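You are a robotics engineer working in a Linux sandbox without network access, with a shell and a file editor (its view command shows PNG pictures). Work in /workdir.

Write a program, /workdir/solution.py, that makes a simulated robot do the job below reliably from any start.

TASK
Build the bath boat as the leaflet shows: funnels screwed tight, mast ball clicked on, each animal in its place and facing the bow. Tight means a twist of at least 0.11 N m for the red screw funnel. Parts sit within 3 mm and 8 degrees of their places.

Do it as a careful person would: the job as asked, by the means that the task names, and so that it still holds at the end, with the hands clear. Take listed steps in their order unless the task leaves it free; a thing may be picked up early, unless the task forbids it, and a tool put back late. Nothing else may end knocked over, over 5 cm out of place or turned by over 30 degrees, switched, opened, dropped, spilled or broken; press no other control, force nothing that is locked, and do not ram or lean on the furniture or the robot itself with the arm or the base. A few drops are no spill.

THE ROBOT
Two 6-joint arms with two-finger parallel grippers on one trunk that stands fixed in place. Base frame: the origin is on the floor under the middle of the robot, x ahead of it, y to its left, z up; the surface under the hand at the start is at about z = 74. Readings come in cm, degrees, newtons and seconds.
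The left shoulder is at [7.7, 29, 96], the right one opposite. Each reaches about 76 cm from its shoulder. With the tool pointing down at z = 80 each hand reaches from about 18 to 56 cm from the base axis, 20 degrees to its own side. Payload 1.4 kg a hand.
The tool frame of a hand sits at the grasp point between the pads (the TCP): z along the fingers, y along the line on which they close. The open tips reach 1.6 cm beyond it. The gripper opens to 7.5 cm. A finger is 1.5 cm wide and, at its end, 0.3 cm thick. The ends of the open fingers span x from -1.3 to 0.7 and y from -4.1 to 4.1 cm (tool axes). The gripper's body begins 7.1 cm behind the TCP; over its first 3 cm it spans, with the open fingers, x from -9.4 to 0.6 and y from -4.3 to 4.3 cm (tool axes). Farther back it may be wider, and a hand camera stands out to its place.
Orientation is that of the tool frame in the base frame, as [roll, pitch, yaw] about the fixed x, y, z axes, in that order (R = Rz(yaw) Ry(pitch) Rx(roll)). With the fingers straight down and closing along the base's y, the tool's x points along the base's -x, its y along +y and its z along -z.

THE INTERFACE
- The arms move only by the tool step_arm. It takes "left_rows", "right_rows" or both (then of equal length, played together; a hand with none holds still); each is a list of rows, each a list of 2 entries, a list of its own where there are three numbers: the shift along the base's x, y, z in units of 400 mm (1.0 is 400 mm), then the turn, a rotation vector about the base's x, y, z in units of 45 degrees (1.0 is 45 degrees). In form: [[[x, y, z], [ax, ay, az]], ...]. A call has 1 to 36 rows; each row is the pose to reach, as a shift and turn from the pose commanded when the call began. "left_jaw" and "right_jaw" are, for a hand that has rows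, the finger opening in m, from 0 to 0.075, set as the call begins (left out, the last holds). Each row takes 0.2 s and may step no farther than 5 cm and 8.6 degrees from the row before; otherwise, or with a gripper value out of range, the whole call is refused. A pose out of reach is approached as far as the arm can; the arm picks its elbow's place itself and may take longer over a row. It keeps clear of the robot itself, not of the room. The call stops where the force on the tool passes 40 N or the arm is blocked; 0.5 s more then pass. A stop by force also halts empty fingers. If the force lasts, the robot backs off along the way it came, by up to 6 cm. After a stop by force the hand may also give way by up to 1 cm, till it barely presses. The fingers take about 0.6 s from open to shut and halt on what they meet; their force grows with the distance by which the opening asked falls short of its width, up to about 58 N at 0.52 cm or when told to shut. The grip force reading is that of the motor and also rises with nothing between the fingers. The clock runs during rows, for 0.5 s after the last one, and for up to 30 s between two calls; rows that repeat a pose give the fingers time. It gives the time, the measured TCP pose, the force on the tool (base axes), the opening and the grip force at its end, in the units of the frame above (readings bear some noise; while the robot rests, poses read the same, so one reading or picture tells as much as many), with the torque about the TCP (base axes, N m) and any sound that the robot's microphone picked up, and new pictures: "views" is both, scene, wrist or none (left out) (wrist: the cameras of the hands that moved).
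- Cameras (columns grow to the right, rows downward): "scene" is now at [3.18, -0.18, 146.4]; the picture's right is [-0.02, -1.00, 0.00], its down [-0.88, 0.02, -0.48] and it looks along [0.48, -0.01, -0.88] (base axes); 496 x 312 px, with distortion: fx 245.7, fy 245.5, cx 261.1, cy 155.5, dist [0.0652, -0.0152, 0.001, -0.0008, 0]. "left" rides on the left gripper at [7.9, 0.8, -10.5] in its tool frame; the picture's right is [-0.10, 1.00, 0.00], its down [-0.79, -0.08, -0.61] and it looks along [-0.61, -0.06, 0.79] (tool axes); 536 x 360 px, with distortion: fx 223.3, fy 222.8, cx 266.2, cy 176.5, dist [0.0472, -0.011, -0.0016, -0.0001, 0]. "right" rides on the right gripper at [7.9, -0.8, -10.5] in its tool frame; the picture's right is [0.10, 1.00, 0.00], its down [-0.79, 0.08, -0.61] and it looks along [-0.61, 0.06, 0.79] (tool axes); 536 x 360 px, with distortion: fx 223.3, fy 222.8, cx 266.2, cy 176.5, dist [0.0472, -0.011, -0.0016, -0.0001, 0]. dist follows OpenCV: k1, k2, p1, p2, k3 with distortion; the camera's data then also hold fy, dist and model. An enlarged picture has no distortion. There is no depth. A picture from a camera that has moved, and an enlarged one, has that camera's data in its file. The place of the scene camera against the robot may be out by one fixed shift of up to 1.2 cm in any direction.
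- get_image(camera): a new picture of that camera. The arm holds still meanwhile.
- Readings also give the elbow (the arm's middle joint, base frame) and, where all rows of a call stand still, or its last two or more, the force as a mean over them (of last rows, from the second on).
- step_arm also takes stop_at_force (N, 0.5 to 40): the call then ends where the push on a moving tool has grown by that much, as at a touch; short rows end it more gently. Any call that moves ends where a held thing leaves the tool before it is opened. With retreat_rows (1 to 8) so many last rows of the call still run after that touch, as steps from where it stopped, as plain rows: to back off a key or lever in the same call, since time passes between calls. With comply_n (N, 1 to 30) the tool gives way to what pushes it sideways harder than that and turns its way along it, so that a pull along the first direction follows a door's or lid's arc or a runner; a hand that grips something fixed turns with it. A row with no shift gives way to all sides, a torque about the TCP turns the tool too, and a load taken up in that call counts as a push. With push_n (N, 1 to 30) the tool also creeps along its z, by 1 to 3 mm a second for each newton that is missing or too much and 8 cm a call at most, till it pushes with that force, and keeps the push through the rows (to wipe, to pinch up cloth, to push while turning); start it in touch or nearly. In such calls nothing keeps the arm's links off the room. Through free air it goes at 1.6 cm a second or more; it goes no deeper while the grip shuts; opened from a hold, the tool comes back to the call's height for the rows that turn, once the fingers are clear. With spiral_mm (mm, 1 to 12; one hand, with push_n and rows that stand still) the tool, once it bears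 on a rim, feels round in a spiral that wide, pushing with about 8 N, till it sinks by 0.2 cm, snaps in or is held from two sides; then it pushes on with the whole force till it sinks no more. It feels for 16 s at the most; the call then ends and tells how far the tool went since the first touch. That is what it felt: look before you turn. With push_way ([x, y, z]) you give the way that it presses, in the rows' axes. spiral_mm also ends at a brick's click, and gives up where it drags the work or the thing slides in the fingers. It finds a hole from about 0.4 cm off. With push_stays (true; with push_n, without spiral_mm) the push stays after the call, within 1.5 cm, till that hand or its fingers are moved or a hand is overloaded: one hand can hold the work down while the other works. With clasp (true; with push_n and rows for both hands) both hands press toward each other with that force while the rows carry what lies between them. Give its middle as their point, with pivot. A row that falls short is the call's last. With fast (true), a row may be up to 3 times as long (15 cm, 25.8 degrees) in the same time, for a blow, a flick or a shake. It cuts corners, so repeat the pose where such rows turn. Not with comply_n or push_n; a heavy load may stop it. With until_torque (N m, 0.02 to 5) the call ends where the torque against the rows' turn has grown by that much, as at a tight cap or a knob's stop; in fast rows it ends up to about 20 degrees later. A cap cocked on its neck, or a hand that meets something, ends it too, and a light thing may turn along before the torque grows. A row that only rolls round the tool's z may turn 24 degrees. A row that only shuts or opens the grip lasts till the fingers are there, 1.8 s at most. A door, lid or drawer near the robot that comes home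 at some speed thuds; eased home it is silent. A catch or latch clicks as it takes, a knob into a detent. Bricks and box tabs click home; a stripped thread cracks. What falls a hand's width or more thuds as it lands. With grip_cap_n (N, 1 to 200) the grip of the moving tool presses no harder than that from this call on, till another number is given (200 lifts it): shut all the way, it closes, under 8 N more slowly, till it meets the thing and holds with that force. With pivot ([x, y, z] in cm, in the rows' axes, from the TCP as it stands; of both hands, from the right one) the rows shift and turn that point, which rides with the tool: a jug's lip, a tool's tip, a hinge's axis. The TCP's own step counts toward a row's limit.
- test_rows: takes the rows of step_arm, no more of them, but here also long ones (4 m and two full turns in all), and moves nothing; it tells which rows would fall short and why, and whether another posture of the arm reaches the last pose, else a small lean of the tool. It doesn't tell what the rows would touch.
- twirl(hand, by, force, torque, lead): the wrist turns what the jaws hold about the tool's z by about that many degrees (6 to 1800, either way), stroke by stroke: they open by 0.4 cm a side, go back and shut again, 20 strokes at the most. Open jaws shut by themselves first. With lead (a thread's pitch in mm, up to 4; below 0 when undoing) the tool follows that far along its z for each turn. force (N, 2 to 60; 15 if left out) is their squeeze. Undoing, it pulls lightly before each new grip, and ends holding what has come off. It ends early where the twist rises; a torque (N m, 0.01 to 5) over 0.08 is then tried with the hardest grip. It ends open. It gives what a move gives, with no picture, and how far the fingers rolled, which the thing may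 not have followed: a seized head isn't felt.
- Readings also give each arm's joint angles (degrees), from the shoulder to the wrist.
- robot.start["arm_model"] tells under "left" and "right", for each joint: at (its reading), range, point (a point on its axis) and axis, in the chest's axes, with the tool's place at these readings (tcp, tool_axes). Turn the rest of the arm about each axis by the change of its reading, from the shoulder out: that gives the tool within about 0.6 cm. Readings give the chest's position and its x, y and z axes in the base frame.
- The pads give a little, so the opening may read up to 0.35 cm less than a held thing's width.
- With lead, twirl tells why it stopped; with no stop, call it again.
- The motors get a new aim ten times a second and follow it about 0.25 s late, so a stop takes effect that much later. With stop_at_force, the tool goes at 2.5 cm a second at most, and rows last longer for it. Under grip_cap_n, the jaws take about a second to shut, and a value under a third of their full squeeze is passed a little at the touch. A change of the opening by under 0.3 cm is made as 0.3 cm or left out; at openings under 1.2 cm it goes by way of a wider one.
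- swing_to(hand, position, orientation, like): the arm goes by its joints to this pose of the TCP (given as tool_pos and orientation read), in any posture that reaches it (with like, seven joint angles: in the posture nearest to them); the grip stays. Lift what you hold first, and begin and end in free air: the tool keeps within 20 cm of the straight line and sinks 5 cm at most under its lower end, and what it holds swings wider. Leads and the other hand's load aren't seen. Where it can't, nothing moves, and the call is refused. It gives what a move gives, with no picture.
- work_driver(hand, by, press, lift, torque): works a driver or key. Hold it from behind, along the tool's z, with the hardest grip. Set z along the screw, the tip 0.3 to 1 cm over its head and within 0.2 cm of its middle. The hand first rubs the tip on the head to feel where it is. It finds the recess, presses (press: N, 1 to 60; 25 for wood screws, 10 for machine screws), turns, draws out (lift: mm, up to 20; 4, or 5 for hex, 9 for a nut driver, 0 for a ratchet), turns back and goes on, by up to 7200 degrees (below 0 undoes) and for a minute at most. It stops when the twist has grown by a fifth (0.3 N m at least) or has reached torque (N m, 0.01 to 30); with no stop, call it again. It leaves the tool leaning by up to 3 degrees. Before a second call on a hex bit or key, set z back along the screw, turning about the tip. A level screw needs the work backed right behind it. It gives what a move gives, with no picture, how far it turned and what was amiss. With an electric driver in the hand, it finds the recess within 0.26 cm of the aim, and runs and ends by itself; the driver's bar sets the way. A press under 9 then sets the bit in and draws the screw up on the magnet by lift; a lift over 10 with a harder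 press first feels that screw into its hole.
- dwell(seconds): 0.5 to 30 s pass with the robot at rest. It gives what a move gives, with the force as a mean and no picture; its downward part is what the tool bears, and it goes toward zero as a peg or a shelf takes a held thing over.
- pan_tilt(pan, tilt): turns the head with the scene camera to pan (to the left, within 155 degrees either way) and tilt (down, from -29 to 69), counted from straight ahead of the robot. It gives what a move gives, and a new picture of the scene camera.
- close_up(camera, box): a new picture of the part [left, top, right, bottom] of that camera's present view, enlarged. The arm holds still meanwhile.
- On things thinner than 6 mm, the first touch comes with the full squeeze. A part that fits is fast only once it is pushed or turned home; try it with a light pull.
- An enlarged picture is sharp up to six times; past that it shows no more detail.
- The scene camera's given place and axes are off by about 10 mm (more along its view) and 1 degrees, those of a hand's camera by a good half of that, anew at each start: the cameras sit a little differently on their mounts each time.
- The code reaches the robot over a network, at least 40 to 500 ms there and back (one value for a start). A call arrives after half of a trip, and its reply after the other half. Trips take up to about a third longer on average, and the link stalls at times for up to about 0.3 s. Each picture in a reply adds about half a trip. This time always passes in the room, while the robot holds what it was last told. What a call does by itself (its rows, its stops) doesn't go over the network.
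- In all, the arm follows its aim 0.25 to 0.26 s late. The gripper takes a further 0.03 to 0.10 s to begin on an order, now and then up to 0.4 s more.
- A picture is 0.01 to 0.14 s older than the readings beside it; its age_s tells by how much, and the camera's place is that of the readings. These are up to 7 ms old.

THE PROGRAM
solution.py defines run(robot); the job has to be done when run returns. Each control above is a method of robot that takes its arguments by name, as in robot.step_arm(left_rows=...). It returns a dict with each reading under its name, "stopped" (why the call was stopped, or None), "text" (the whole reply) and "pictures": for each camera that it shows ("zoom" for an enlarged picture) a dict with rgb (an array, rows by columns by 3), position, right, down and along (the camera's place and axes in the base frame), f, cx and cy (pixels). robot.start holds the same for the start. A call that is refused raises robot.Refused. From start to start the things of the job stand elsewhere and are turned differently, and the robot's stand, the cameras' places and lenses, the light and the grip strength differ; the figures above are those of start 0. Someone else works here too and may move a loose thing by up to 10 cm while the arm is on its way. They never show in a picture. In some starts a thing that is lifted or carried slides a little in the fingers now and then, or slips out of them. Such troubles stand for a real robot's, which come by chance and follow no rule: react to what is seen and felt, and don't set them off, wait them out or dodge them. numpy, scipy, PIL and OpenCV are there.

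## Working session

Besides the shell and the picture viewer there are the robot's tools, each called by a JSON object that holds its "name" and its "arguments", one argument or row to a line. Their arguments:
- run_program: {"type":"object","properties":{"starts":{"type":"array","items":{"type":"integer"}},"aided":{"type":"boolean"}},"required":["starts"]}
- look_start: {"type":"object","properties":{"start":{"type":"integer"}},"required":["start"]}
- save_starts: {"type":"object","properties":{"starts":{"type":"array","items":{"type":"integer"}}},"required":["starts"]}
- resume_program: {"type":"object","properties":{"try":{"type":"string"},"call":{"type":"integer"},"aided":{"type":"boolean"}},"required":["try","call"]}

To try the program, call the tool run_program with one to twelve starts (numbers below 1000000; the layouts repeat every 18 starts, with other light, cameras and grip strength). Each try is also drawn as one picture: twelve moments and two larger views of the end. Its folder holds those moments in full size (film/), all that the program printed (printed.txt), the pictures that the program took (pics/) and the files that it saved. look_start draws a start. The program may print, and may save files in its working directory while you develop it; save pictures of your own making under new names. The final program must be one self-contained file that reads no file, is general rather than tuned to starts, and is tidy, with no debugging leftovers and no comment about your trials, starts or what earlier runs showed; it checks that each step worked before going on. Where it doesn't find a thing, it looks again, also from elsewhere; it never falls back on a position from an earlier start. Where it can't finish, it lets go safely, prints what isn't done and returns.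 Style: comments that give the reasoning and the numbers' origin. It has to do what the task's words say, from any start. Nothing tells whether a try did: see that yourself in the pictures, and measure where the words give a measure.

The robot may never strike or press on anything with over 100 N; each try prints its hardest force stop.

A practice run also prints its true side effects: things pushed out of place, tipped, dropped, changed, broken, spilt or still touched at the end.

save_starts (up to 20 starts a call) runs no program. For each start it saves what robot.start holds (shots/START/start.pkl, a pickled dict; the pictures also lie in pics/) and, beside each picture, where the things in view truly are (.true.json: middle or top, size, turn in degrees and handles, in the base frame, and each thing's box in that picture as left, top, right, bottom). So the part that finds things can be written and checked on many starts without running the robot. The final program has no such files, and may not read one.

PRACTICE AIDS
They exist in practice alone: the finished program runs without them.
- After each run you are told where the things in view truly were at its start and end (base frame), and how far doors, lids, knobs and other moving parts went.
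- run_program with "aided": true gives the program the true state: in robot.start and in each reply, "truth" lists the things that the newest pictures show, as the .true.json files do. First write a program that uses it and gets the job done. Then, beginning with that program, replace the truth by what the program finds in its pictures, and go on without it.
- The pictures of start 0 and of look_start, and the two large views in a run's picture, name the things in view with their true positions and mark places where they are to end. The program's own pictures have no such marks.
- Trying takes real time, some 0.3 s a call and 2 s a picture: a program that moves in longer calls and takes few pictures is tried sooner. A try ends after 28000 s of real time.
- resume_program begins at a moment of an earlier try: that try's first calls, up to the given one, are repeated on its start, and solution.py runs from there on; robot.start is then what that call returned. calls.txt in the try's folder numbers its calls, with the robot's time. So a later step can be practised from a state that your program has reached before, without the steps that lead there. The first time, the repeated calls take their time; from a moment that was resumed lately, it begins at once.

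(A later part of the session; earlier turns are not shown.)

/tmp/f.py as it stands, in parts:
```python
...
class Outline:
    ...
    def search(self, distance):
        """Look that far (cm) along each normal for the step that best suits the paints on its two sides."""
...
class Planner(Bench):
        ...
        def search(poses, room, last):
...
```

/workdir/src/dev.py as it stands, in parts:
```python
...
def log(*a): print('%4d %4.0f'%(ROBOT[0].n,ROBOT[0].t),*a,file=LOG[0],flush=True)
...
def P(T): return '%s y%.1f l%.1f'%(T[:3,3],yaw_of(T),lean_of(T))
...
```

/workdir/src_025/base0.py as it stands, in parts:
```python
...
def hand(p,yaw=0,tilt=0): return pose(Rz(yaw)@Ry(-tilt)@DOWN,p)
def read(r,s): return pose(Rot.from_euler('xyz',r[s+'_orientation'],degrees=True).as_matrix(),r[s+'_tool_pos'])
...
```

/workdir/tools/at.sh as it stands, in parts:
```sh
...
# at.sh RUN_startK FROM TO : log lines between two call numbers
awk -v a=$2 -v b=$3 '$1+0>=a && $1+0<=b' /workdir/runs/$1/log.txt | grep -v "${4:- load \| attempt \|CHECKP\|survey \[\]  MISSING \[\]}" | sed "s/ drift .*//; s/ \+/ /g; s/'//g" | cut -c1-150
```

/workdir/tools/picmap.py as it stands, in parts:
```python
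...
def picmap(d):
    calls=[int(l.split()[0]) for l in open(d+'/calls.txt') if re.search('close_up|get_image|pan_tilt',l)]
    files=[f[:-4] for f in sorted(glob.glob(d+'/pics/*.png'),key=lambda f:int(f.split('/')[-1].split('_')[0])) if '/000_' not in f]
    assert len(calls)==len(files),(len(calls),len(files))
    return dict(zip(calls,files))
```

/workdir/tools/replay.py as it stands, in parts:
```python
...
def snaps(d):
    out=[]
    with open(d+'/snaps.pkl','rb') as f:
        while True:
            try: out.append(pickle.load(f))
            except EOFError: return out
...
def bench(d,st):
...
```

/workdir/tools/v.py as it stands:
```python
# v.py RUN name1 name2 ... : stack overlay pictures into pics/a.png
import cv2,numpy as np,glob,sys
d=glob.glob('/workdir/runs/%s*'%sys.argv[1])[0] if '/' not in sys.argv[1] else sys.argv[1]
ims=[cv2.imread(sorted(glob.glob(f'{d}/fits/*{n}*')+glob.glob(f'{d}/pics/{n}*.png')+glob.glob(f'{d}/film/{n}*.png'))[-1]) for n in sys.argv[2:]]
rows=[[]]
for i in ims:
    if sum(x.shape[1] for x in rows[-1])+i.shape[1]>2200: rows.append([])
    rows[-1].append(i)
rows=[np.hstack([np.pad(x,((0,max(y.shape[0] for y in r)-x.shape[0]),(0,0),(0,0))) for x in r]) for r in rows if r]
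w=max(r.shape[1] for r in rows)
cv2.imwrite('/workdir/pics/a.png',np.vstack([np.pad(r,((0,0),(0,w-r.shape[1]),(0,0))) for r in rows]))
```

```bash
cd /workdir && sed -n '/^def body_kind/,/^def head_kind/p' src/35_parts.py; sed -n '/^def grips/,/^class Kind/p' src/35_parts.py; sed -n '/^class Kind/,/^def /p' src/35_parts.py | head -30; cat > tools/t50.py <<'E'
from replay import *
d='/workdir/runs/037_start69'
for st in snaps(d):
    if 1085<=st['n']<=1100:
        B,args,kw=bench(d,st)
        print(st['n'],st['what'],[(np.degrees(a.q).round(),lib.P(a.hand.T),a.opening,a.bias.round(2)) for a in B.arms[:1]])
print({k:v for k,v in picmap(d).items() if 1080<k<1106}.values().__repr__().replace(d,''))
E
cd tools; python t50.py
```

```text
def body_kind(animal):
    neck = 6.0 if animal == 'giraffe' else 3.8
    blocks = [cylinder(1.4, 0, 3.2), cylinder(0.9, 0, neck), cylinder(0.5, 0, neck + 1)]
    holds = grips((0, 0, 2.3), 2.8, range(0, 90, 15), (0.5, 0.8), short=True)
    return Kind(body_shape(animal), blocks, 90, holds, topples=True)


def head_kind(animal):
def grips(at, width, yaws, depths, cost=0.0, leans=(0,), askew=0, short=False):
    """Rows of (the hand's pose in the part's axes before it shuts, and after, width, cost). The
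    point at lies between the pads, depth (cm) from the fingertips; deeper grips hold better.
    At yaw 0 the fingers close along the part's y; a lean turns the hand about the part's x.
    A part with flat sides may be taken askew by some degrees: it squares up. A round one at the
    very end of the arm's reach may be taken short of its middle, as far as friction holds it."""
    rows = []
    for yaw, tilt, depth, lean, skew in itertools.product(yaws, TILTS, depths, leans, {0, askew, -askew}):
        hand = pose(R=about('x', lean)) @ hand_pose((0, 0, 0), yaw, tilt) @ pose((0.1, 0, depth - 1.6))
        slant = math.radians(abs(skew))
        rows.append((upright(*at, skew) @ hand, pose(at) @ hand, width / math.cos(slant) + 1.5 * math.tan(slant),
                     cost + (lean / 35) ** 2 + 0.6 * (max(depths) - depth) + 8 * slant))
        if short and 45 <= tilt <= 58 and depth == min(depths):
            for share, extra in ((0.27, 5), (0.55, 9)):   # of the radius
                back = shifted(pose(at) @ hand, about('z', yaw)[:, 0] * -share * width / 2)
                rows.append((back, back, width, cost + extra))
    return rows


def cylinder(radius, bottom, top, x=0.0, y=0.0):
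    return x, y, bottom, top, radius, radius, radius


def fallen_poses(shape, symmetry):
    """The ways in which a part may lie: its centre of gravity is lower there than in all poses
    nearby. That centre is only guessed, so two heights are tried."""
    points = np.unique(shape.vertices.round(2), axis=0)
    corners = shape.vertices[shape.triangles]
    volumes = np.linalg.det(corners)
    centre = volumes @ corners.sum(1) / (4 * volumes.sum())
    rolls = [0] if symmetry == ROUND else range(0, symmetry, 5)
    options = np.array([about('y', tip) @ about('z', roll) for tip in range(0, 181, 3) for roll in rolls])
    ups, found = options[:, 2], []
    bottoms = (ups @ points.T).min(1)
    for shift in (-0.2, 0.2):
        heights = ups @ (centre + (0, 0, shift)) - bottoms
        for k in np.argsort(heights):
            if (ups[k, 2] < 0.8 and all(ups[k] @ T[2, :3] < 0.9 for T in found)
                    and heights[k] <= heights[ups @ ups[k] > 0.985].min() + 1e-3):
                found.append(pose((*-(options[k] @ centre)[:2], -bottoms[k]), options[k]))
    return found


class Kind:
class Kind:
    """blocks: upright boxes (x, y, bottom, top, half length, half width, corner radius) that
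    enclose the part. symmetry: the smallest turn about z that leaves it as it is. holds: its
    grips. squeeze: N, ample for a few grams. topples: it may come to lie on its side."""

    def __init__(self, shape, blocks, symmetry, holds, squeeze=25, topples=False):
        self.squeeze, self.rests = squeeze, fallen_poses(shape, symmetry) if topples else []
        self.shape, self.blocks, self.symmetry = shape, np.array(blocks, np.float32), symmetry
        self.approaches, self.grips, self.widths, self.costs = [np.array(column) for column in zip(*holds)]
        self.doubted = []   # places where one seemed to be but couldn't be taken
        self.turns = np.array([upright(0, 0, 0, yaw) for yaw in range(0, 360, symmetry)])
        low, high = shape.vertices.min(0), shape.vertices.max(0)
        self.middle, self.height = (low + high) / 2, high[2]
        self.radius = np.linalg.norm(shape.vertices - self.middle, axis=1).max()
        # What a first search goes by: its colours, the height of its bulk and its half width.
        self.paints = [paint for paint in np.unique(shape.face_paint) if paint != PAINT['black']
                       and (paint != PAINT['white'] or np.all(shape.face_paint == paint))]
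        self.grey = all(length(PAINT_FEATURES[paint, 1:]) < 0.1 for paint in self.paints)
        self.bulk = 0.7 if self.height > 4 * (high - low)[1] else min(self.height / 2, 2.5)
        self.girth = (high - low)[:2].min() / 2
        # Points along its edges and across a wide underside stand for it where distances are checked.
        points = np.linspace(*shape.vertices[shape.edges.T], 13).reshape(-1, 3)
        cells = np.round(points / (0.7 + self.radius / 12)).astype(int)
        self.points = np.vstack([points[np.unique(cells, axis=0, return_index=True)[1]]] + [
            (x + u, y + v, bottom) for x, y, bottom, _, long, wide, _ in blocks
            for u in np.arange(2.3 - long, long - 1.5, 2.3) for v in np.arange(2.3 - wide, wide - 1.5, 2.3)])


def hull_kind():
1089 refind [(array([ -27.,   67.,   25.,   84.,   11., -100.]), '[51.1   0.06 82.3 ] y-105.1 l168.2', 4.16, array([ 0.3 , -0.04,  0.54,  0.01, -0.  ,  0.  ]))]
1098 check_table [(array([ 45., -14., 101.,  77.,   0.,  -0.]), '[22.47 45.68 98.17] y-132.9 l167.1', 1.01, array([ 0.27, -0.04,  0.61,  0.01,  0.  ,  0.  ]))]
dict_values(['/pics/1152_right', '/pics/1153_zoom', '/pics/1154_left', '/pics/1155_zoom', '/pics/1161_zoom', '/pics/1170_zoom', '/pics/1171_zoom', '/pics/1172_zoom', '/pics/1173_zoom', '/pics/1174_zoom', '/pics/1175_zoom'])
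```

```bash
cd /workdir && cat > tools/t51.py <<'E'
import glob,re,numpy as np
n=0; rows=[]
for d in sorted(glob.glob('/workdir/runs/03[1-9]_*')):
    try: L=open(d+'/log.txt').read().split('\n')
    except: continue
    seq=[]
    for i,l in enumerate(L):
        if ' come down ' in l: seq.append(np.array(re.search(r'\[([^\]]*)\]',l)[1].split(),float)); name=l.split('come down ')[1].split(' [')[0]
        elif seq:
            n+=1
            if len(seq)>1:
                q=re.search(r'\[([^\]]*)\]$',l); nxt=[x for x in L[i:i+12] if 'TROUBLE' in x]
                print(d[-12:],name,' '.join(str(s).replace('  ',' ') for s in seq),'|',q[1].replace('  ',' ') if q and ' grip ' in l else '', nxt[0][10:70] if nxt else '')
            seq=[]
print(n)
E
python tools/t51.py | cut -c1-210
```

```text
/032_start49 funnel [-0.04 0.04 0.39] [0.17 0.06 0.78] [-0.03 0.05 -0.18] | 19. 80. 11. 58. 1. 2. 
/032_start49 funnel [0.11 0.01 0.5 ] [ 0.05 0.05 -0.06] |  9. 71. 29. 50. 4. 6. 
/032_start49 buoy [0.36 0.12 0.44] [-0.15 -0.04 -0.19] |  18. 68. 38. 77.  6. -38. 
/032_start51 pennant [ 0.23 -0.05 0.47] [0.03 0.04 0.15] |  6. 80. 10. 63. 10. 19. 
/032_start51 fox head [ 0.14 -0.09 0.44] [ 0.2 -0.02 0.42] [-0.14 0.11 -0.29] | -17. 75. 21. 56. -16. -28. 
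/032_start52 funnel [-0.12 -0.08 -0.33] [-0.09 0.05 0.03] |  9. 66. 38. 44. 3. 6. 
/032_start52 ball [-0.21 -0.1 -0.37] [-0.05 0.03 -0.22] |  17. 67. 38. 80.  8. -59. 
/032_start52 fox head [ 0.01 0.01 -0.43] [-0.14 -0.02 0.07] |  -1. 73. 24. 84. -1. 104. 
/032_start53 cabin [ 0.06 -0.11 0.36] [-0.04 0.11 0.12] | -12. 68. 34. 75. -9. -46. 
/032_start53 giraffe body [-0.11 0.06 -0.52] [-0.07 0.13 -0.18] | -14. 64. 38. 77. -2. -20. 
/032_start53 fox head [-0.02 -0.08 -0.36] [-0.18 -0.01 -0.12] |  6. 84. 16. 25. 2. 4. 
/032_start54 deck [0.21 0.14 0.22] [-0.1 -0.02 -0.18] |  27. 63. 42. 78.  1. -84. 
/032_start54 pennant [0.16 0.02 0.25] [ 0.15 -0.  0.3 ] [-0.17 -0.1 -0.33] |  -4. 67. 37. 80.  1. -14. 
/032_start54 giraffe body [0.28 0.06 0.26] [ 0.03 0.05 -0. ] |  8. 61. 46. 77.  1. -14. 
/032_start54 lion body [-0.2  0.13 -0.26] [ 0.08 -0.2 -0.01] | -26. 66. 39. 75. 16. -95. 
/032_start55 hull [-0.13 0.08 -0.58] [ 0.11 -0.13 0.05] | -33. 68. 31. 31. -1.  3. 
/032_start55 buoy [-0.17 0.04 -0.41] [-0.24 0.08 -0.43] [-0.13 0.13 -0.25] | -7. 82. 23. 21. -3. -4. 
/032_start55 lion body [-0.12 -0.01 -0.42] [ 0.06 -0.07 0.1 ] |  6. 75. 32. 26. -7. -8. 
/032_start56 hull [-0.  0.06 -0.67] [ 0.05 0.03 -0.21] | -35. 57. 43. 50.  9. 10. 
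/032_start56 lion body [ 0.02 -0.08 0.31] [ 0.11 -0.05 0. ] |  -28.  68.  34.  75.  14. -105. 
/032_start57 hull [-0.06 0.04 -0.36] [ 0.03 -0.01 -0.22] | -32. 60. 42. 31. -6. -8. 
/032_start57 cabin [0.23 0.07 0.27] [-0.08 -0.13 0. ] |  15. 62. 45. 63. -3. -33. 
/032_start57 buoy [-0.22 -0.06 -0.26] [-0.09 0.04 -0.12] |  4. 65. 44. 81. -9. 46. 
/032_start59 buoy [-0.2 -0.17 -0.52] [-0.01 0.04 0.21] |  21. 70. 35. 75. 11. -98. 
/032_start59 lion head [-0.05 0.09 0.34] [0.01 0.05 0.01] | 21. 84. 18. 26. -2. 1. 
/032_start60 hull [-0.12 0.02 -0.28] [-0.05 -0.01 -0.11] | -27. 70. 36. 14. 12.  6. 
/032_start60 buoy [0.3 0.02 0.06] [-0.14 0.02 0.03] |  5. 57. 61. 73. -2. 2. 
/032_start60 buoy [-0.26 0.02 -0.55] [-0.16 -0.07 -0.04] | -8. 71. 35. 34. 3. 3. 
/032_start60 giraffe body [-0.09 -0.  -0.35] [-0.14 0.03 -0.32] [ 0.13 -0.02 0.08] | -23. 62. 44. 74. -1. -89. 
/032_start60 fox head [-0.1 -0.04 -0.34] [-0.14 0.08 -0.27] [-0.05 0.05 -0.08] | 12. 72. 36. 37. 30. 34. 
/032_start61 roof [-0.22 -0.11 -0.4 ] [-0.14 0.08 -0.11] |  23. 71. 31. 60. -23. -48. 
/032_start61 funnel [-0.3 -0.  -0.21] [-0.06 0.01 -0.07] | -14. 48. 72. 62. -1. -3. 
/032_start61 lion body [ 0.13 0.09 -0.34] [-0.05 0.13 -0.33] [ 0.05 0.17 -0.33] | -40. 63. 43. 73. -11. 105. 
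/032_start79 hull [-0.07 0.1 -0.45] [-0.08 -0.05 -0.19] | -25. 62. 31. 70.  2.  1. 
/032_start79 roof [-0.05 -0.05 -0.45] [ 0.02 -0.09 -0.23] |  23. 71. 32. 59. -23. -48. 
/032_start79 buoy [-0.21 -0.19 -0.14] [-0.03 -0.17 0.17] |  27. 52. 70. 67.  7. -35. 
034_start151 funnel [-0.13 0.18 -0.58] [-0.08 0.1 -0.1 ] | -21. 67. 47. 24. -5. -8. 
/034_start25 hull [-0.18 0.08 -0.3 ] [-0.11 0.02 0.06] | -25. 62. 32. 69.  1.  1. 
/034_start61 hull [ 0.02 -0.2 -0.37] [-0.03 -0.05 -0.15] | -25. 62. 32. 70.  2.  1. 
/034_start61 funnel [ 0.14 -0.17 0.31] [-0.09 -0.02 -0.08] | -20. 67. 45. 26. -4. -8. 
/034_start61 buoy [-0.05 0.01 0.3 ] [-0.14 -0.09 -0.48] [-0.03 0.06 0.08] |  TROUBLE the buoy isn't where it was
035_start115 hull [-0.01 0.02 -0.62] [ 0.09 0.05 -0.14] | -25. 61. 33. 69.  2.  1. 
035_start115 lion body [-0.27 -0.01 -0.46] [-0.04 0.13 -0.08] |  -23.  75.  24.  80.  21. -101. 
035_start169 buoy [-0.2 -0.1 -0.67] [-0.03 -0.15 -0.22] |  TROUBLE the buoy isn't where it was
035_start169 pennant [0.21 0.04 0.44] [0.99 0.06 0.89] [1.04 0.08 0.88] |  TROUBLE the fingers don't get round the pennant
035_start169 pennant [-0.23 -0.01 -0.32] [-0.14 -0.03 0.02] |  13. 76. 30. 24. -12. -13. 
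035_start187 cabin [ 0.09 -0.07 0.29] [ 0.06 -0.1 -0.12] | -3. 69. 32. 83. -1. 35. 
/035_start50 ball [-0.06 -0.03 -0.31] [-0.03 0.01 -0.26] |  5. 64. 37. 63. -1. 7. TROUBLE the fingers missed the ball
/035_start50 giraffe head [-0.12 -0.07 -0.27] [0.33 0.04 0.27] [-0.1  0.12 0.05] |  2. 64. 41. 70. 9. 81. 
/035_start58 hull [-0.24 -0.24 -0.45] [ 0.07 -0.04 0.18] | -19. 65. 38. 27. 21. 15. 
/035_start58 hull [ 0.64 -0.4 -0.18] [ 0.2 -0.23 -0.27] [ 0.06 -0.04 -0.29] | -39. 62. 29. 89.  2. 49. TROUBLE the hull isn't where it was put
/035_start58 funnel [-0.26 -0.07 -0.18] [0.01 0.07 0.08] | 27. 56. 53. 57. 1. -5. 
/035_start58 buoy [0.27 0.14 0.15] [ 0.11 -0.01 -0.03] |  6. 66. 42. 75.  9. -53. 
/035_start58 fox body [-0.19 -0.17 -0.57] [ 0.11 -0.01 0.07] | 22. 64. 44. 37. 4. 9. 
/035_start58 fox head [-0.04 -0.01 -0.68] [-0.21 -0.02 -0.24] [-0.02 0.01 0.11] |  13. 70. 30. 56. -9. -20. 
/035_start62 giraffe body [0.19 0.21 0.19] [ 0.04 -0.01 -0.09] |  34.  69.  37.  71.  22. -106. 
/035_start62 lion body [-0.16 0.14 -0.33] [ 0.19 -0.07 0.24] [0.06 0.03 0.07] | -34. 76. 18. 85. 12. -99. 
/035_start62 fox body [-0.17 -0.01 -0.27] [ 0.27 -0.  0.39] [-0.17 -0.03 -0.16] |  8. 71. 29. 84. -11. 76. 
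/035_start63 hull [-0.19 -0.04 -1.07] [ 0.13 -0.12 -0.22] | -42. 63. 37. 33.  2. -4. 
/035_start63 funnel [-0.06 0.01 -0.31] [ 0.06 -0.06 0.31] [ 0.04 -0.04 -0.22] | -8. 63. 44. 63. 1. 2. 
/035_start63 ball [-0.15 -0.01 -0.29] [0.1 0.09 0.19] | -21. 77. 33. 18. -16. -18. 
/035_start63 fox head [-0.28 0.  -0.29] [ 0.14 -0.06 0.17] |  -9. 72. 31. 81. 12. -96. 
/035_start64 hull [-0.56 0.63 -4.86] [-0.54 0.59 -4.85] [-0.54 0.58 -4.87] |  TROUBLE the fingers don't get round the hull
/035_start64 pennant [ 0.3 -0.03 0.32] [-0.2 -0.08 -0.22] [-0.12 0.12 0.13] | 14. 67. 36. 70. 1. 1. 
/035_start64 ball [ 0.25 -0.04 0.35] [0.01 0.09 0.05] |  0. 77. 19. 83. -9. 104. 
/035_start64 lion body [ 0.02 0.14 -0.62] [ 0.05 0.13 -0.58] [ 0.1  0.16 -0.54] | -42. 72. 25. 84. -9. 93. 
/035_start65 hull [-0.04 0.16 -0.61] [-0.09 0.27 -0.41] [ 0.11 -0.09 0.37] | -37. 71. 33. 13. -13. -9. 
/035_start65 ballast [-0.14 0.07 -0.33] [ 0.07 -0.02 0.23] | -24. 64. 43. 52.  1. -1. 
/035_start65 mast [ 0.31 -0.07 -0.09] [ 0.08 -0.02 -0.31] [ 0.03 -0.09 0.12] | -26. 63. 31. 84.  0. 46. 
/035_start66 hull [-0.05 0.07 -0.33] [-0.1 -0.12 0.13] | -32. 59. 38. 85.  2. -91. 
/035_start66 cabin [ 0.33 -0.07 0.48] [-0.14 0.02 -0.19] | -10. 61. 50. 41.  0. -1. 
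/035_start66 lion body [-0.14 -0.02 -0.45] [-0.05 0.06 -0.15] |  -26.  66.  38.  74.  13. -108. 
/035_start67 deck [-0.2  0.02 -0.42] [-0.08 -0.02 -0.16] | -22. 62. 41. 54. 11. 40. 
/035_start67 funnel [-0.21 -0.08 -0.38] [0.41 0.14 1.08] [-0.58 -0.24 -1.08] |  TROUBLE the fingers don't get round the funnel
/035_start67 funnel [ 0.09 -0.07 -0.28] [-0.04 -0.12 0.19] | 10. 70. 31. 48. 4. 6. TROUBLE the boat has been moved
/035_start67 buoy [0.19 0.01 0.26] [-0.11 0.06 0.31] [0.28 0.11 0.4 ] |  19. 68. 37. 77.  6. -38. 
/035_start67 lion body [-0.33 -0.16 -0.25] [0.2 0.17 0.91] [-0.15 0.05 0.13] | 22. 74. 34. 9. -0. 4. 
/035_start97 hull [-0.07 0.03 -0.51] [-0.04 0.03 -0.25] | -25. 61. 32. 70.  1.  1. 
/035_start97 deck [-0.42 0.07 -0.24] [-0.12 -0.02 -0.1 ] | -16. 49. 70. 61.  0. 27. 
/035_start97 buoy [-0.27 0.1 -0.56] [ 0.03 0.16 -0.19] |  TROUBLE the buoy isn't where it was
/035_start97 buoy [-0.29 0.15 -0.64] [-0.1  0.11 -0.26] [-0.08 0.08 -0.34] |  
/035_start97 buoy [-0.09 0.03 -0.39] [-0.13 -0.06 0.04] |  9. 64. 47. 69. -12. 84. 
/035_start97 pennant [-0.04 -0.02 0.36] [0.25 0.06 0.57] [-0.09 0.1 -0.48] |  9. 85. 13. 35. -31. -28. 
036_start187 funnel [-0.05 0.04 -0.35] [-0.1  0.08 -0.2 ] | -21. 67. 46. 25. -5. -8. 
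/036_start50 funnel [0.09 0.23 0.23] [-0.01 0.07 -0.19] |  13. 68. 30. 77. -3. 105. 
/036_start58 hull [ 0.08 -0.24 0.49] [ 0.04 -0.09 0.12] | -16. 70. 29. 34. 36. 27. 
/036_start62 deck [-0.22 0.17 -0.25] [ 0.05 -0.14 0.21] | -40. 60. 49. 73. -0. 66. 
/036_start62 roof [-0.35 -0.01 -0.18] [-0.1 -0.08 -0.02] |  -6. 68. 36. 77.  0. -44. 
/036_start64 hull [-0.15 0.  -0.38] [-0.09 -0.1 -0.05] | -34. 71. 30. 22.  6.  1. TROUBLE the fingers don't get round the hull
/036_start64 hull [-0.62 0.8 -4.9 ] [-0.59 0.75 -4.91] [-0.56 0.74 -4.94] |  TROUBLE the fingers don't get round the hull
/036_start64 funnel [0.21 0.02 0.27] [-0.  0.01 0.2 ] | -3. 59. 52. 71. 2. -5. 
/036_start65 hull [-0.04 0.11 -0.52] [ 0.07 0.12 -0.09] | -37. 71. 32. 14. -13. -9. 
/036_start65 funnel [-0.16 -0.02 -0.33] [0.17 0.11 0.24] [-0.02 -0.02 0.05] | 16. 64. 40. 55. 2. 1. 
/036_start67 hull [ 0.12 0.15 -0.25] [-0.14 0.03 -0.27] [ 0.02 -0.1  0.1 ] | -27. 51. 51. 57.  4. 11. 
/036_start67 deck [ 0.15 -0.09 0.31] [ 0.03 0.11 -0.02] | -24. 65. 37. 71. -2. 40. 
/036_start67 cabin [-0.16 -0.12 -0.34] [0.06 0.05 0.15] |  10. 66. 41. 75. 11. -77. 
/036_start67 funnel [-0.3 -0.12 0.08] [ 0.18 -0.09 -0.21] | 19. 75. 20. 53. 1. 2. 
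/037_start68 cabin [0.16 0.02 0.37] [ 0.01 -0.01 -0.02] |  -6. 77. 20. 49. -26. -33. 
/037_start68 funnel [0.1 0.03 0.38] [0.17 0.03 0.51] [-0.09 0.07 -0.16] |  14. 68. 30. 77. -2. 106. 
/037_start68 ball [ 0.05 -0.02 -0.36] [ 0.16 -0.11 0.31] [-0.26 0.02 -0.36] |  6. 72. 27. 74. 10. -97. TROUBLE the fingers missed the ball
/037_start68 ball [-0.13 -0.06 -0.36] [0.05 0.03 0.01] | -10. 67. 38. 66. -13. 113. 
/037_start68 fox head [-0.06 -0.01 -0.39] [ 0.15 0.01 -0.04] |  -4. 67. 36. 55. -6. -13. 
/037_start69 pennant [-0.13 -0.03 -0.29] [ 0.09 0.04 -0.1 ] |  6. 75. 20. 57. 11. 19. 
/037_start69 lion body [-0.13 0.05 -0.45] [ 0.28 -0.09 0.39] [-0.43 0.1 -0.59] |  TROUBLE the left arm stopped short (stopped in row 6 (left h
/037_start71 cabin [0.09 0.19 0.38] [ 0.17 -0.09 -0.05] | -11. 67. 35. 74. -9. -46. 
/037_start71 ball [-0.03 -0.16 -0.31] [-0.  0.06 -0.1 ] |   9.  71.  33.  75.  9. -112. 
/037_start72 cabin [-0.04 -0.07 -0.33] [0.15 0.06 0.17] |  22. 68. 35. 87. 10. -36. 
/037_start73 hull [-0.23 -0.09 -0.61] [-0.34 0.17 -0.63] [ 0.21 -0.21 0.44] | -33. 68. 33. 30. -1.  3. TROUBLE the wheel isn't where it was
/037_start73 funnel [-0.06 -0.01 -0.55] [-0.04 -0.14 0.07] |  8. 72. 23. 64. -3. -2. 
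/037_start74 hull [-0.19 0.08 -0.38] [ 0.  -0.04 0.27] | -37. 57. 43. 49.  0. -4. 
/037_start74 lion body [-0.21 0.27 -0.65] [-0.08 0.06 0.19] | -44. 77. 14. 83. -10. 106. 
/037_start74 giraffe head [ 0.12 -0.16 0.31] [-0.17 0.1 -0.23] | -34. 65. 38. 65. -4. -19. 
/037_start75 hull [-0.01 -0.01 -0.45] [-0.14 0.03 -0.24] | -32. 61. 42. 31. -5. -8. 
/037_start75 wheel [-0.12 0.04 -0.44] [ 0.02 -0.09 0.43] [ 0.17 -0.  0.23] | -15. 77. 21. 73. -26. 105. 
/037_start75 ballast [-0.24 -0.03 -0.18] [0.01 0.02 0.09] |  4. 69. 35. 48. -11. -25. 
/037_start75 buoy [-0.06 -0.14 -0.27] [ 0.09 0.01 -0.06] |  15. 68. 39. 88.  3. -18. 
/037_start77 buoy [0.18 0.01 0.4 ] [0.03 0.03 0.03] |  21. 70. 36. 75. 11. -97. 
/037_start78 fox body [-0.39 0.02 -0.81] [-0.03 0.1 -0.86] [-0.08 0.06 -0.86] |  TROUBLE the fingers don't get round the fox body
/037_start78 fox body [-0.26 0.09 -0.93] [-0.12 0.18 -0.99] [-0.01 0.02 -1.04] |  TROUBLE the fingers don't get round the fox body
/037_start78 fox body [-0.02 0.05 -0.39] [-0.06 0.02 -0.38] [-0.12 0.01 -0.43] |  5. 54. 83. 48. 41. -87. 
/037_start78 lion head [-0.1  0.04 -0.38] [-0.13 -0.02 -0.08] | -20. 65. 42. 56.  8. 25. 
954
```

```bash
cd /workdir && awk '/===== 2/{f=1} f' runs/037_start76/log.txt | grep -v "survey\| attempt " | sed "s/ drift .*//; s/ \+/ /g; s/'//g; s/MISSING.*//; s/array//g" | cut -c1-170 | head -42; ls runs/037_start76/fits | awk '$0>="0285" && $0<="0340"' | tr '\n' ' '
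```

```text
 263 334 ===== 2 wheel
 266 340 load deck 0.81 [-0.01 -0.01 0.01] [-0.2 -0. -0. ]
 270 350 load deck 0.87 [ 0. -0. -0.04] [ 0.6 -0. 0. ]
 276 357 confirm deck [-0.08 0.01 0. ] 0.01 0.03 0.86
 283 370 refind wheel 0.85 [-0.14 0.14 0. ] [ 0. -0. -0.] 0.00
 286 376 come down wheel [0. 0. 0.02]
 287 378 grip wheel left 3.45 tilt 0.00 miss [ 0. -0. 0.02] width 5.00 4.93 [ -7. 25. 108. 45. 2. 1.]
 290 380 load wheel 0.92 [ 0.02 0.01 -0.04] [-0. -0.1 -0.1]
 292 384 STOPPED stopped in row 15 (left hand): the held thing left the tool; the commanded pose is now the measured one
 292 384 TROUBLE the left arm stopped short (stopped in row 15 (left hand): the held thing left the tool; the commanded pose is now the measured one)
 295 388 observer right -4.26 [ 27. 35. 62. 47. -32. -39.]
 301 395 load wheel 0.08 [ 0.01 -0.06 0.04] [ 0.5 0.4 -1.3]
 301 395 TROUBLE the wheel isnt in the fingers
 308 411 lost wheel [33.7 14.14 79.45] y-89.2 l0.2 [([35.98, 15.04, 74. ])]
 312 422 inspect wheel [35.98 15.04 74. ] 0.23 [33.55 13.2 75.06] y-82.1 l0.0
 312 422 observer right -4.92 [56. 1. 91. 53. 14. 27.]
 318 430 inspect2 wheel 0.21 [33.34 13.44 75.36] y-83.1 l12.3
 324 444 lost wheel [33.7 14.14 79.45] y-89.2 l0.2 [([34.94, 16.5 , 74. ])]
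 327 451 inspect wheel [34.94 16.5 74. ] 0.22 [33.32 13.09 78.51] y-50.0 l0.0
 327 451 observer right -6.14 [ 30. 46. 56. 54. -58. -66.]
 333 461 inspect2 wheel 0.15 [32.99 13.21 78.64] y-50.4 l8.1
 340 476 lost wheel [33.7 14.14 79.45] y-89.2 l0.2 []
 346 487 lost wheel [33.7 14.14 79.45] y-89.2 l0.2 [([31.68, 13.24, 77.13])]
 351 504 inspect wheel [31.68 13.24 77.13] 0.25 [34.88 13.85 78.51] y-99.9 l0.0
 351 504 observer left -6.20 [ 16. 11. 105. 46. 54. 68.]
 357 512 see boat [0.53 0.53]
 357 512 inspect2 wheel 0.33 [33.92 13.43 78.14] y-96.4 l15.5
 363 527 lost wheel [33.7 14.14 79.45] y-89.2 l0.2 [([34.94, 29.43, 74. ])]
 367 538 inspect wheel [34.94 29.43 74. ] 0.00 [33.7 14.14 79.45] y-89.2 l0.2
 372 543 lost wheel [33.7 14.14 79.45] y-89.2 l0.2 []
 378 555 lost wheel [33.7 14.14 79.45] y-89.2 l0.2 []
 380 555 TROUBLE the wheel isnt to be seen
 384 561 lost wheel [33.7 14.14 79.45] y-89.2 l0.2 [([35.91, 15.08, 74. ])]
 387 570 inspect wheel [35.91 15.08 74. ] 0.19 [34.91 12.57 75.07] y-79.7 l0.0
 392 576 lost wheel [33.7 14.14 79.45] y-89.2 l0.2 [([87.79, 26.86, 74. ])]
 398 588 lost wheel [33.7 14.14 79.45] y-89.2 l0.2 []
 404 600 lost wheel [33.7 14.14 79.45] y-89.2 l0.2 []
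 410 614 lost wheel [33.7 14.14 79.45] y-89.2 l0.2 []
 416 626 lost wheel [33.7 14.14 79.45] y-89.2 l0.2 []
 422 638 lost wheel [33.7 14.14 79.45] y-89.2 l0.2 [([ 53.32, -30.97, 74. ])]
 425 644 inspect wheel [ 53.32 -30.97 74. ] 0.02 [ 52.51 -30.62 74. ] y48.1 l0.0
 427 644 TROUBLE the wheel isnt to be seen
0301_attempt0.06.jpg 0301_attempt0.07.jpg 0301_attempt0.08.jpg 0301_attempt0.09.jpg 0301_attempt0.10.jpg 0301_attempt0.11.jpg 0301_attempt0.12.jpg 0301_attempt0.14.jpg 0318_inspect2.jpg 0333_inspect2.jpg 
```

```bash
cd /workdir && python tools/v.py runs/037_start76 0301_attempt0.14 0318_inspect2 0333_inspect2 0357_inspect2; sed -n '/^def wheel_shape/,/^def /p' src/25_shapes.py; sed -n '/^def wheel_kind/,/^def /p' src/35_parts.py; sed -n '/^def hull_shape/,/^def /p' src/25_shapes.py
```

```text
def wheel_shape():
    """It rests on two of its six paddles, with the axle along y."""
    T = pose((0, 0, 2.11), SIDEWAYS)
    axle, reach, rim, inner = 0.39, 2.38, 2.01, 1.59
    s = Shape().lathe([(axle - 0.1, -4.3), (axle, -4.2), (axle, 4.2), (axle - 0.1, 4.3)], 'white', T, 20)
    s.prism(circle(0.91, n=12), -2.5, 2.5, 'red', T)
    for k in range(6):
        s.prism(rectangle(reach - 0.4, 0.24, reach / 2 + 0.2), -2.5, 2.5, 'red', T @ upright(0, 0, 0, 60 * k))
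    for z in (-2.5, 2.3):
        s.ring([(inner, z), (rim, z), (rim, z + 0.2), (inner, z + 0.2)], 'red', T)
    return s


def funnel_shape():
def hull_shape():
    keel = boat_outline([(-14, 5.04), (1.79, 5.04), (5.80, 4.07), (8.67, 2.33), (11.05, 0)])
    wall = boat_outline([(1, -1), (-0.1, -1), (-0.3, -1), (-0.7, -0.8), (-1.4, 0)]) * 0.45
    s = Shape().loft([level(keel, 0), level(GUNWALE, 4.5), level(GUNWALE + wall, 4.5), level(keel + wall, 0.45)],
                     'blue')
    s.sharp[3 * len(keel):4 * len(keel)] = False
    for x in POSTS:
        s.lathe([(0.49, 0.2), (0.49, 11.97), (0.29, 12.30)], 'blue', pose((x, 0, 0)), 24)
    for y in (2.7, -3.9):
        for side, end in ((-1, -18.5), (1, -14)):
            cheek = [(end, 2.78), (-16.8 + side * 0.45, 2.78), (-16.8 + side * 0.45, 4.08),
                     (-16.8 + side * 0.73, 4.5), (end, 4.5)]
            s.prism(np.array(cheek[::-side]), y, y + 1.2, 'blue', pose(R=SIDEWAYS))
        s.prism(rectangle(4.5, 1.13, -16.25, 2.215), y, y + 1.2, 'blue', pose(R=SIDEWAYS))
    middle, long, wide, rib, stub, top = 1.50, 5.20, 2.40, 0.30, 1.38, 1.25   # the ballast's cradle
    for sx in (1, -1):
        s.prism(rectangle(rib, wide + 2 * rib, middle + sx * (long + rib) / 2), 0.4, top, 'blue')
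        for sy in (1, -1):
            s.prism(rectangle(stub, rib, middle + sx * (long - stub) / 2, sy * (wide + rib) / 2), 0.4, top, 'blue')
    return s


def deck_shape():
```

View /workdir/pics/a.png

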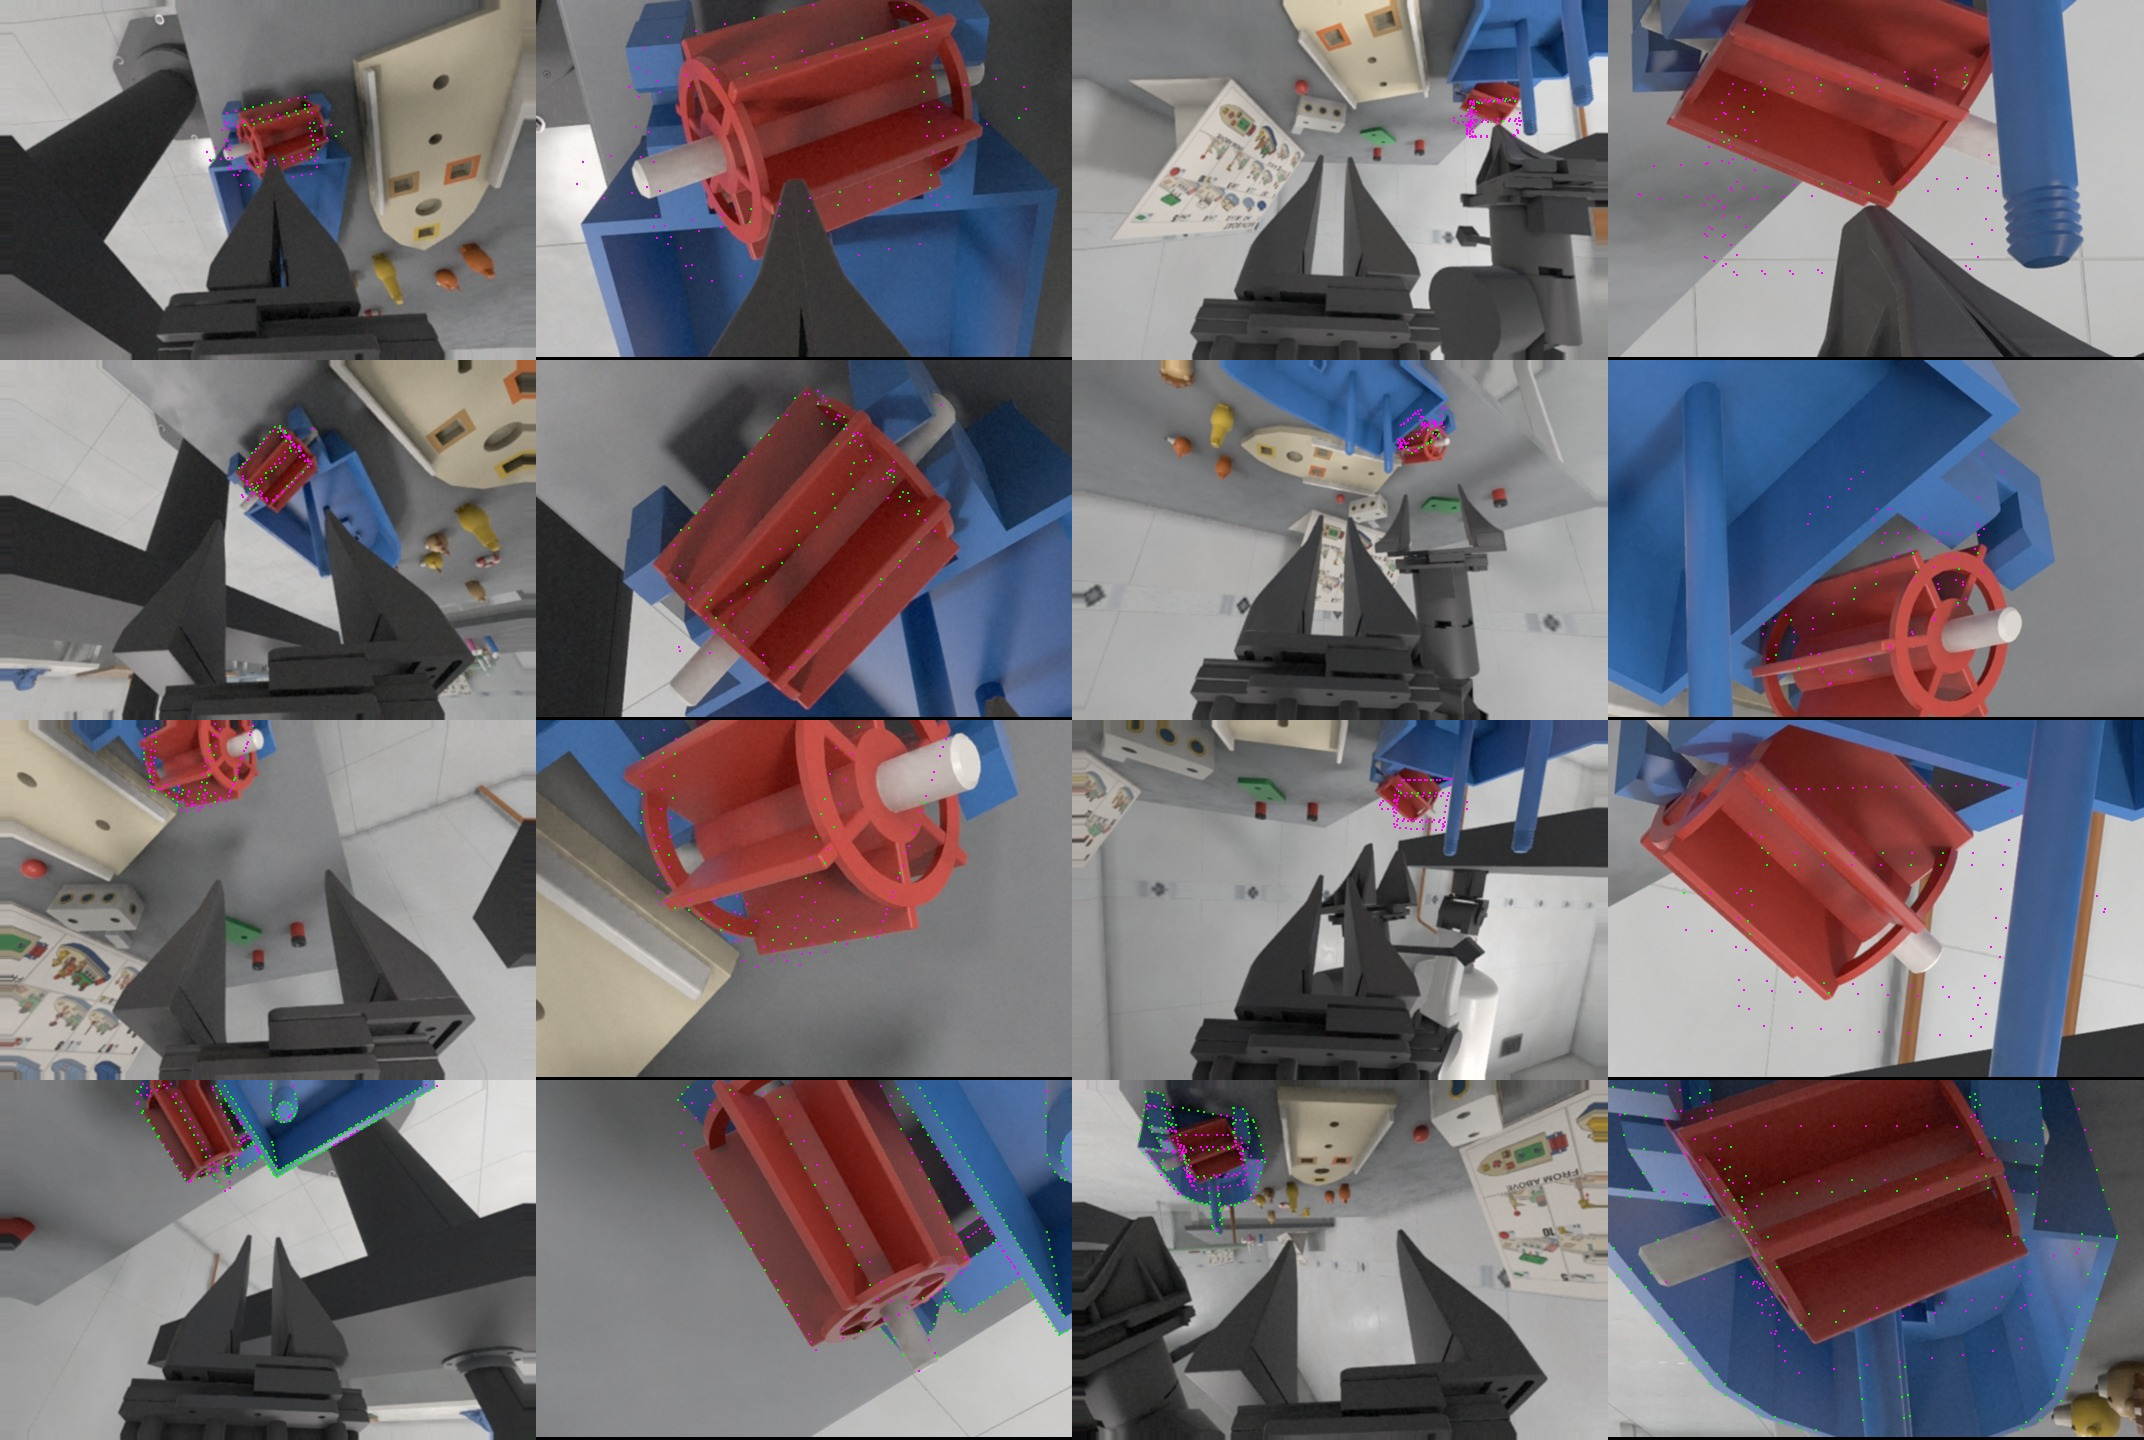

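```bash
cd /workdir && cat > tools/t52.py <<'E'
import glob,re
n=0
for d in sorted(glob.glob('/workdir/runs/0[23][0-9]_*')):
    if d[-14:].split('/')[-1]<'027': continue
    try: L=open(d+'/log.txt').read().split('\n')
    except: continue
    n+=1; step=''; last=-99
    for i,l in enumerate(L):
        if '=====' in l: step=' '.join(l.split()[4:])
        if 'TROUBLE' in l and ('left the tool' in l or "in the fingers" in l) and int(l.split()[0])>last+15:
            last=int(l.split()[0])
            prev=[x.split()[2] for x in L[:i] if x.split()[2:3] and x.split()[2] in('grip','come','load','observer','measure','try','turn','stopover','down')][-2:]
            nxt=next((x for x in L[i:] if '=====' in x or 'FAILED' in x or 'BUILT' in x),'')
            ins=[re.sub(' +',' ',x)[10:75] for x in L[i:L.index(nxt) if nxt else None] if ' inspect' in x][-1:]
            print(d.split('/')[-1],step,last,prev,'->',' '.join(nxt.split()[2:6]),ins)
print(n)
E
python tools/t52.py | cut -c1-190; grep -n "wheel" src/35_parts.py; grep -n "^TILTS" -A2 src/35_parts.py; sed -n '/^def hull_kind/,$p' src/35_parts.py | head -75
```

```text
027_start23 ball 1004 ['load', 'measure'] -> ===== 14 giraffe body []
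027_start27 ball 1072 ['load', 'grip'] -> ===== 14 giraffe body []
029_start20 wheel 231 ['load', 'measure'] -> ===== 3 ballast []
031_start44 wheel 192 ['grip', 'load'] -> ===== 3 ballast []
031_start45 ballast 227 ['grip', 'load'] -> ===== 4 deck []
031_start47 roof 367 ['grip', 'load'] -> ===== 7 funnel []
031_start47 ball 960 ['measure', 'down'] -> ===== 14 giraffe body []
035_start63 giraffe head 1255 ['grip', 'load'] -> ===== 18 lion head []
035_start63 giraffe head 1274 ['grip', 'load'] -> ===== 18 lion head []
035_start64 ballast 285 ['load', 'measure'] -> ===== 4 deck []
035_start64 cabin 445 ['grip', 'load'] -> ===== 6 roof []
036_start65 cabin 310 ['observer', 'load'] -> ===== 6 roof []
036_start67 ballast 308 ['come', 'grip'] -> ===== 4 deck ['nspect2 ballast 0.80 [34.44 -3.91 74.52] y-89.6 l0.9']
037_start69 lion body 1096 ['come', 'come'] -> FAILED the lion body ['inspect lion body [63.47 16.88 76.78] 0.02 [68.21 15.12 81.48] y1']
037_start71 deck 273 ['grip', 'load'] -> ===== 5 cabin []
037_start76 wheel 292 ['grip', 'load'] -> FAILED the wheel isn't ['inspect wheel [35.97 15.07 74. ] 0.13 [34. 12.93 75.07] y-69.4 l0']
94
133:        'wheel': Kind(
134:            wheel_shape(),
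6:TILTS = (-120, -90, -60, -30, -22, -12, 0, 10, 20, 30, 38, 45, 50, 54, 58, 62, 90, 120)
7-ROUND = 15   # a round part is tried in steps of this many degrees
8-ALL_YAWS = range(0, 360, ROUND)
def hull_kind():
    """Taken by one of its posts, or by its bow if those are too far away."""
    blocks = [(-3, 0, 0, 0.4, 11, 5, 0), (-13.8, 0, 0, 4.5, 0.25, 6, 0), (10.3, 0, 0, 4.5, 3.5, 3.9, 3.2)]
    blocks += [cylinder(0.5, 0, 12.3, x) for x in POSTS]
    for side in (1, -1):
        blocks += [(-5.5, 5.5 * side, 0, 4.5, 8.5, 0.55, 0), (5.2, 5 * side, 0, 4.5, 2.4, 0.8, 0),
                   (-16.25, 3.3 * side, 1.6, 4.5, 2.25, 0.6, 0)]
    holds = (grips((POSTS[1], 0, 9), 1.0, ALL_YAWS, (1.8,))
             + grips((POSTS[0], 0, 9), 1.0, (75, 90, 105, 255, 270, 285), (1.8,), cost=3)
             + grips((12.3, 0, 3.9), 3.2, (0, 180), (0.6,), cost=8))
    return Kind(hull_shape(), blocks, 360, holds, FULL_SQUEEZE)


def deck_kind():
    """Too wide for the gripper, so it is taken by either rail, abreast of its centre of gravity."""
    blocks = [(-5.5, 0, 0, 1.46, 8.5, 6, 0), (4, 0, 0, 1.46, 8, 5.7, 4.5), (11, 0, 0, 1.46, 3, 2.6, 2.4)]
    holds = []
    for y in (5.6, -5.6):
        blocks.append((-5.5, y, 1.46, 2.8, 8, 0.23, 0))
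        holds += grips((-1.8, y, 2.25), 0.45, (0, 180), (0.6,))
    return Kind(deck_shape(), blocks, 360, holds, FULL_SQUEEZE)


def body_kind(animal):
    neck = 6.0 if animal == 'giraffe' else 3.8
    blocks = [cylinder(1.4, 0, 3.2), cylinder(0.9, 0, neck), cylinder(0.5, 0, neck + 1)]
    holds = grips((0, 0, 2.3), 2.8, range(0, 90, 15), (0.5, 0.8), short=True)
    return Kind(body_shape(animal), blocks, 90, holds, topples=True)


def head_kind(animal):
    """The fingers keep off the muzzle if they can; the lion is held by the rim of its mane."""
    blocks = [cylinder(1.4, 0, 2.6), (1.6, 0, 0.3, 1.7, 0.8, 0.55, 0), (-0.2, 0, 2, 3.5, 0.5, 1.1, 0)]
    if animal == 'lion':
        holds = grips((-0.3, 0, 1.7), 3.45, crosswise(15), (0.9, 1.3), leans=(-24, -12, 0, 12, 24))
    else:
        holds = grips((0, 0, 1.3), 2.8, crosswise(45), (0.6, 0.9), short=True)
    holds += grips((0.3, 0, 1.3), 3.7, ALL_YAWS, (0.6,), cost=6)
    return Kind(head_shape(animal), blocks, 360, holds, topples=True)


def all_kinds():
    kinds = {
        'hull': hull_kind(),
        'deck': deck_kind(),
        'wheel': Kind(
            wheel_shape(),
            [(0, 0, 0, 4.2, 1.3, 2.5, 0), (0, 0, 1.9, 2.3, 2.4, 2.5, 0), (0, 0, 1.7, 2.5, 0.4, 4.3, 0)], 180,
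            grips((0, 0, 3.7), 5, (0,), (0.7,), askew=20) + grips((0, 0, 2.1), 4.8, (90,), (0.6,), cost=3)),
        'ballast': Kind(
            ballast_shape(), [(0, 0, 0, 1.6, 2.5, 1.1, 0)], 180,
            grips((0, 0, 1.3), 2.2, (0,), (0.55,), askew=25) + grips((0, 0, 1.3), 5, (90,), (0.55,), cost=1),
            topples=True),
        'cabin': Kind(
            cabin_shape(), [(0, 0, 0, 4, 4.4, 2.6, 0.5)], 180,
            grips((0, 0, 2.6), 5.2, (0,), (0.8, 1.4), askew=22)),
        'roof': Kind(
            roof_shape(), [(0, 0, 0, 1, 4.8, 2.9, 0.8)], 180,
            grips((0, 0, 0.6), 5.8, (0,), (0.3, 0.45), askew=16)),
        'funnel': Kind(
            funnel_shape(), [cylinder(1.2, 0, 3.6)], ROUND,
            grips((0, 0, 2.2), 2.4, (0,), (0.8, 1.4), short=True), topples=True),
        'mast': Kind(
            mast_shape(), [cylinder(1.4, 0, 1.5), cylinder(0.5, 0, 8.4), cylinder(0.33, 0, 12.7)], ROUND,
            grips((0, 0, 7.4), 1.0, (0,), (1.2,)) + grips((0, 0, 4), 1.0, (0,), (0.6,), cost=2), topples=True),
        'buoy': Kind(
            buoy_shape(), [cylinder(1.85, 0, 1.2)], ROUND,
            grips((0.2, 0, 0.6), 3.7, (0,), (0.3, 0.45))),   # a little past its middle, or it may squirt out
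        'pennant': Kind(
            pennant_shape(), [cylinder(1.1, 0, 0.5), cylinder(0.75, 0, 3), (-2.2, 0, 1.2, 3, 1.6, 0.1, 0)], 360,
            grips((0, 0, 2.1), 1.5, crosswise(30), (0.7, 1.3)) + grips((0, 0, 2.1), 1.5, crosswise(30), (0.4,), cost=2),
            topples=True),
        'ball': Kind(
            ball_shape(), [cylinder(1.07, 0, 1.95)], ROUND,
            grips((0, 0, 0.9), 2.15, (0,), (0.45, 0.65)))}
```

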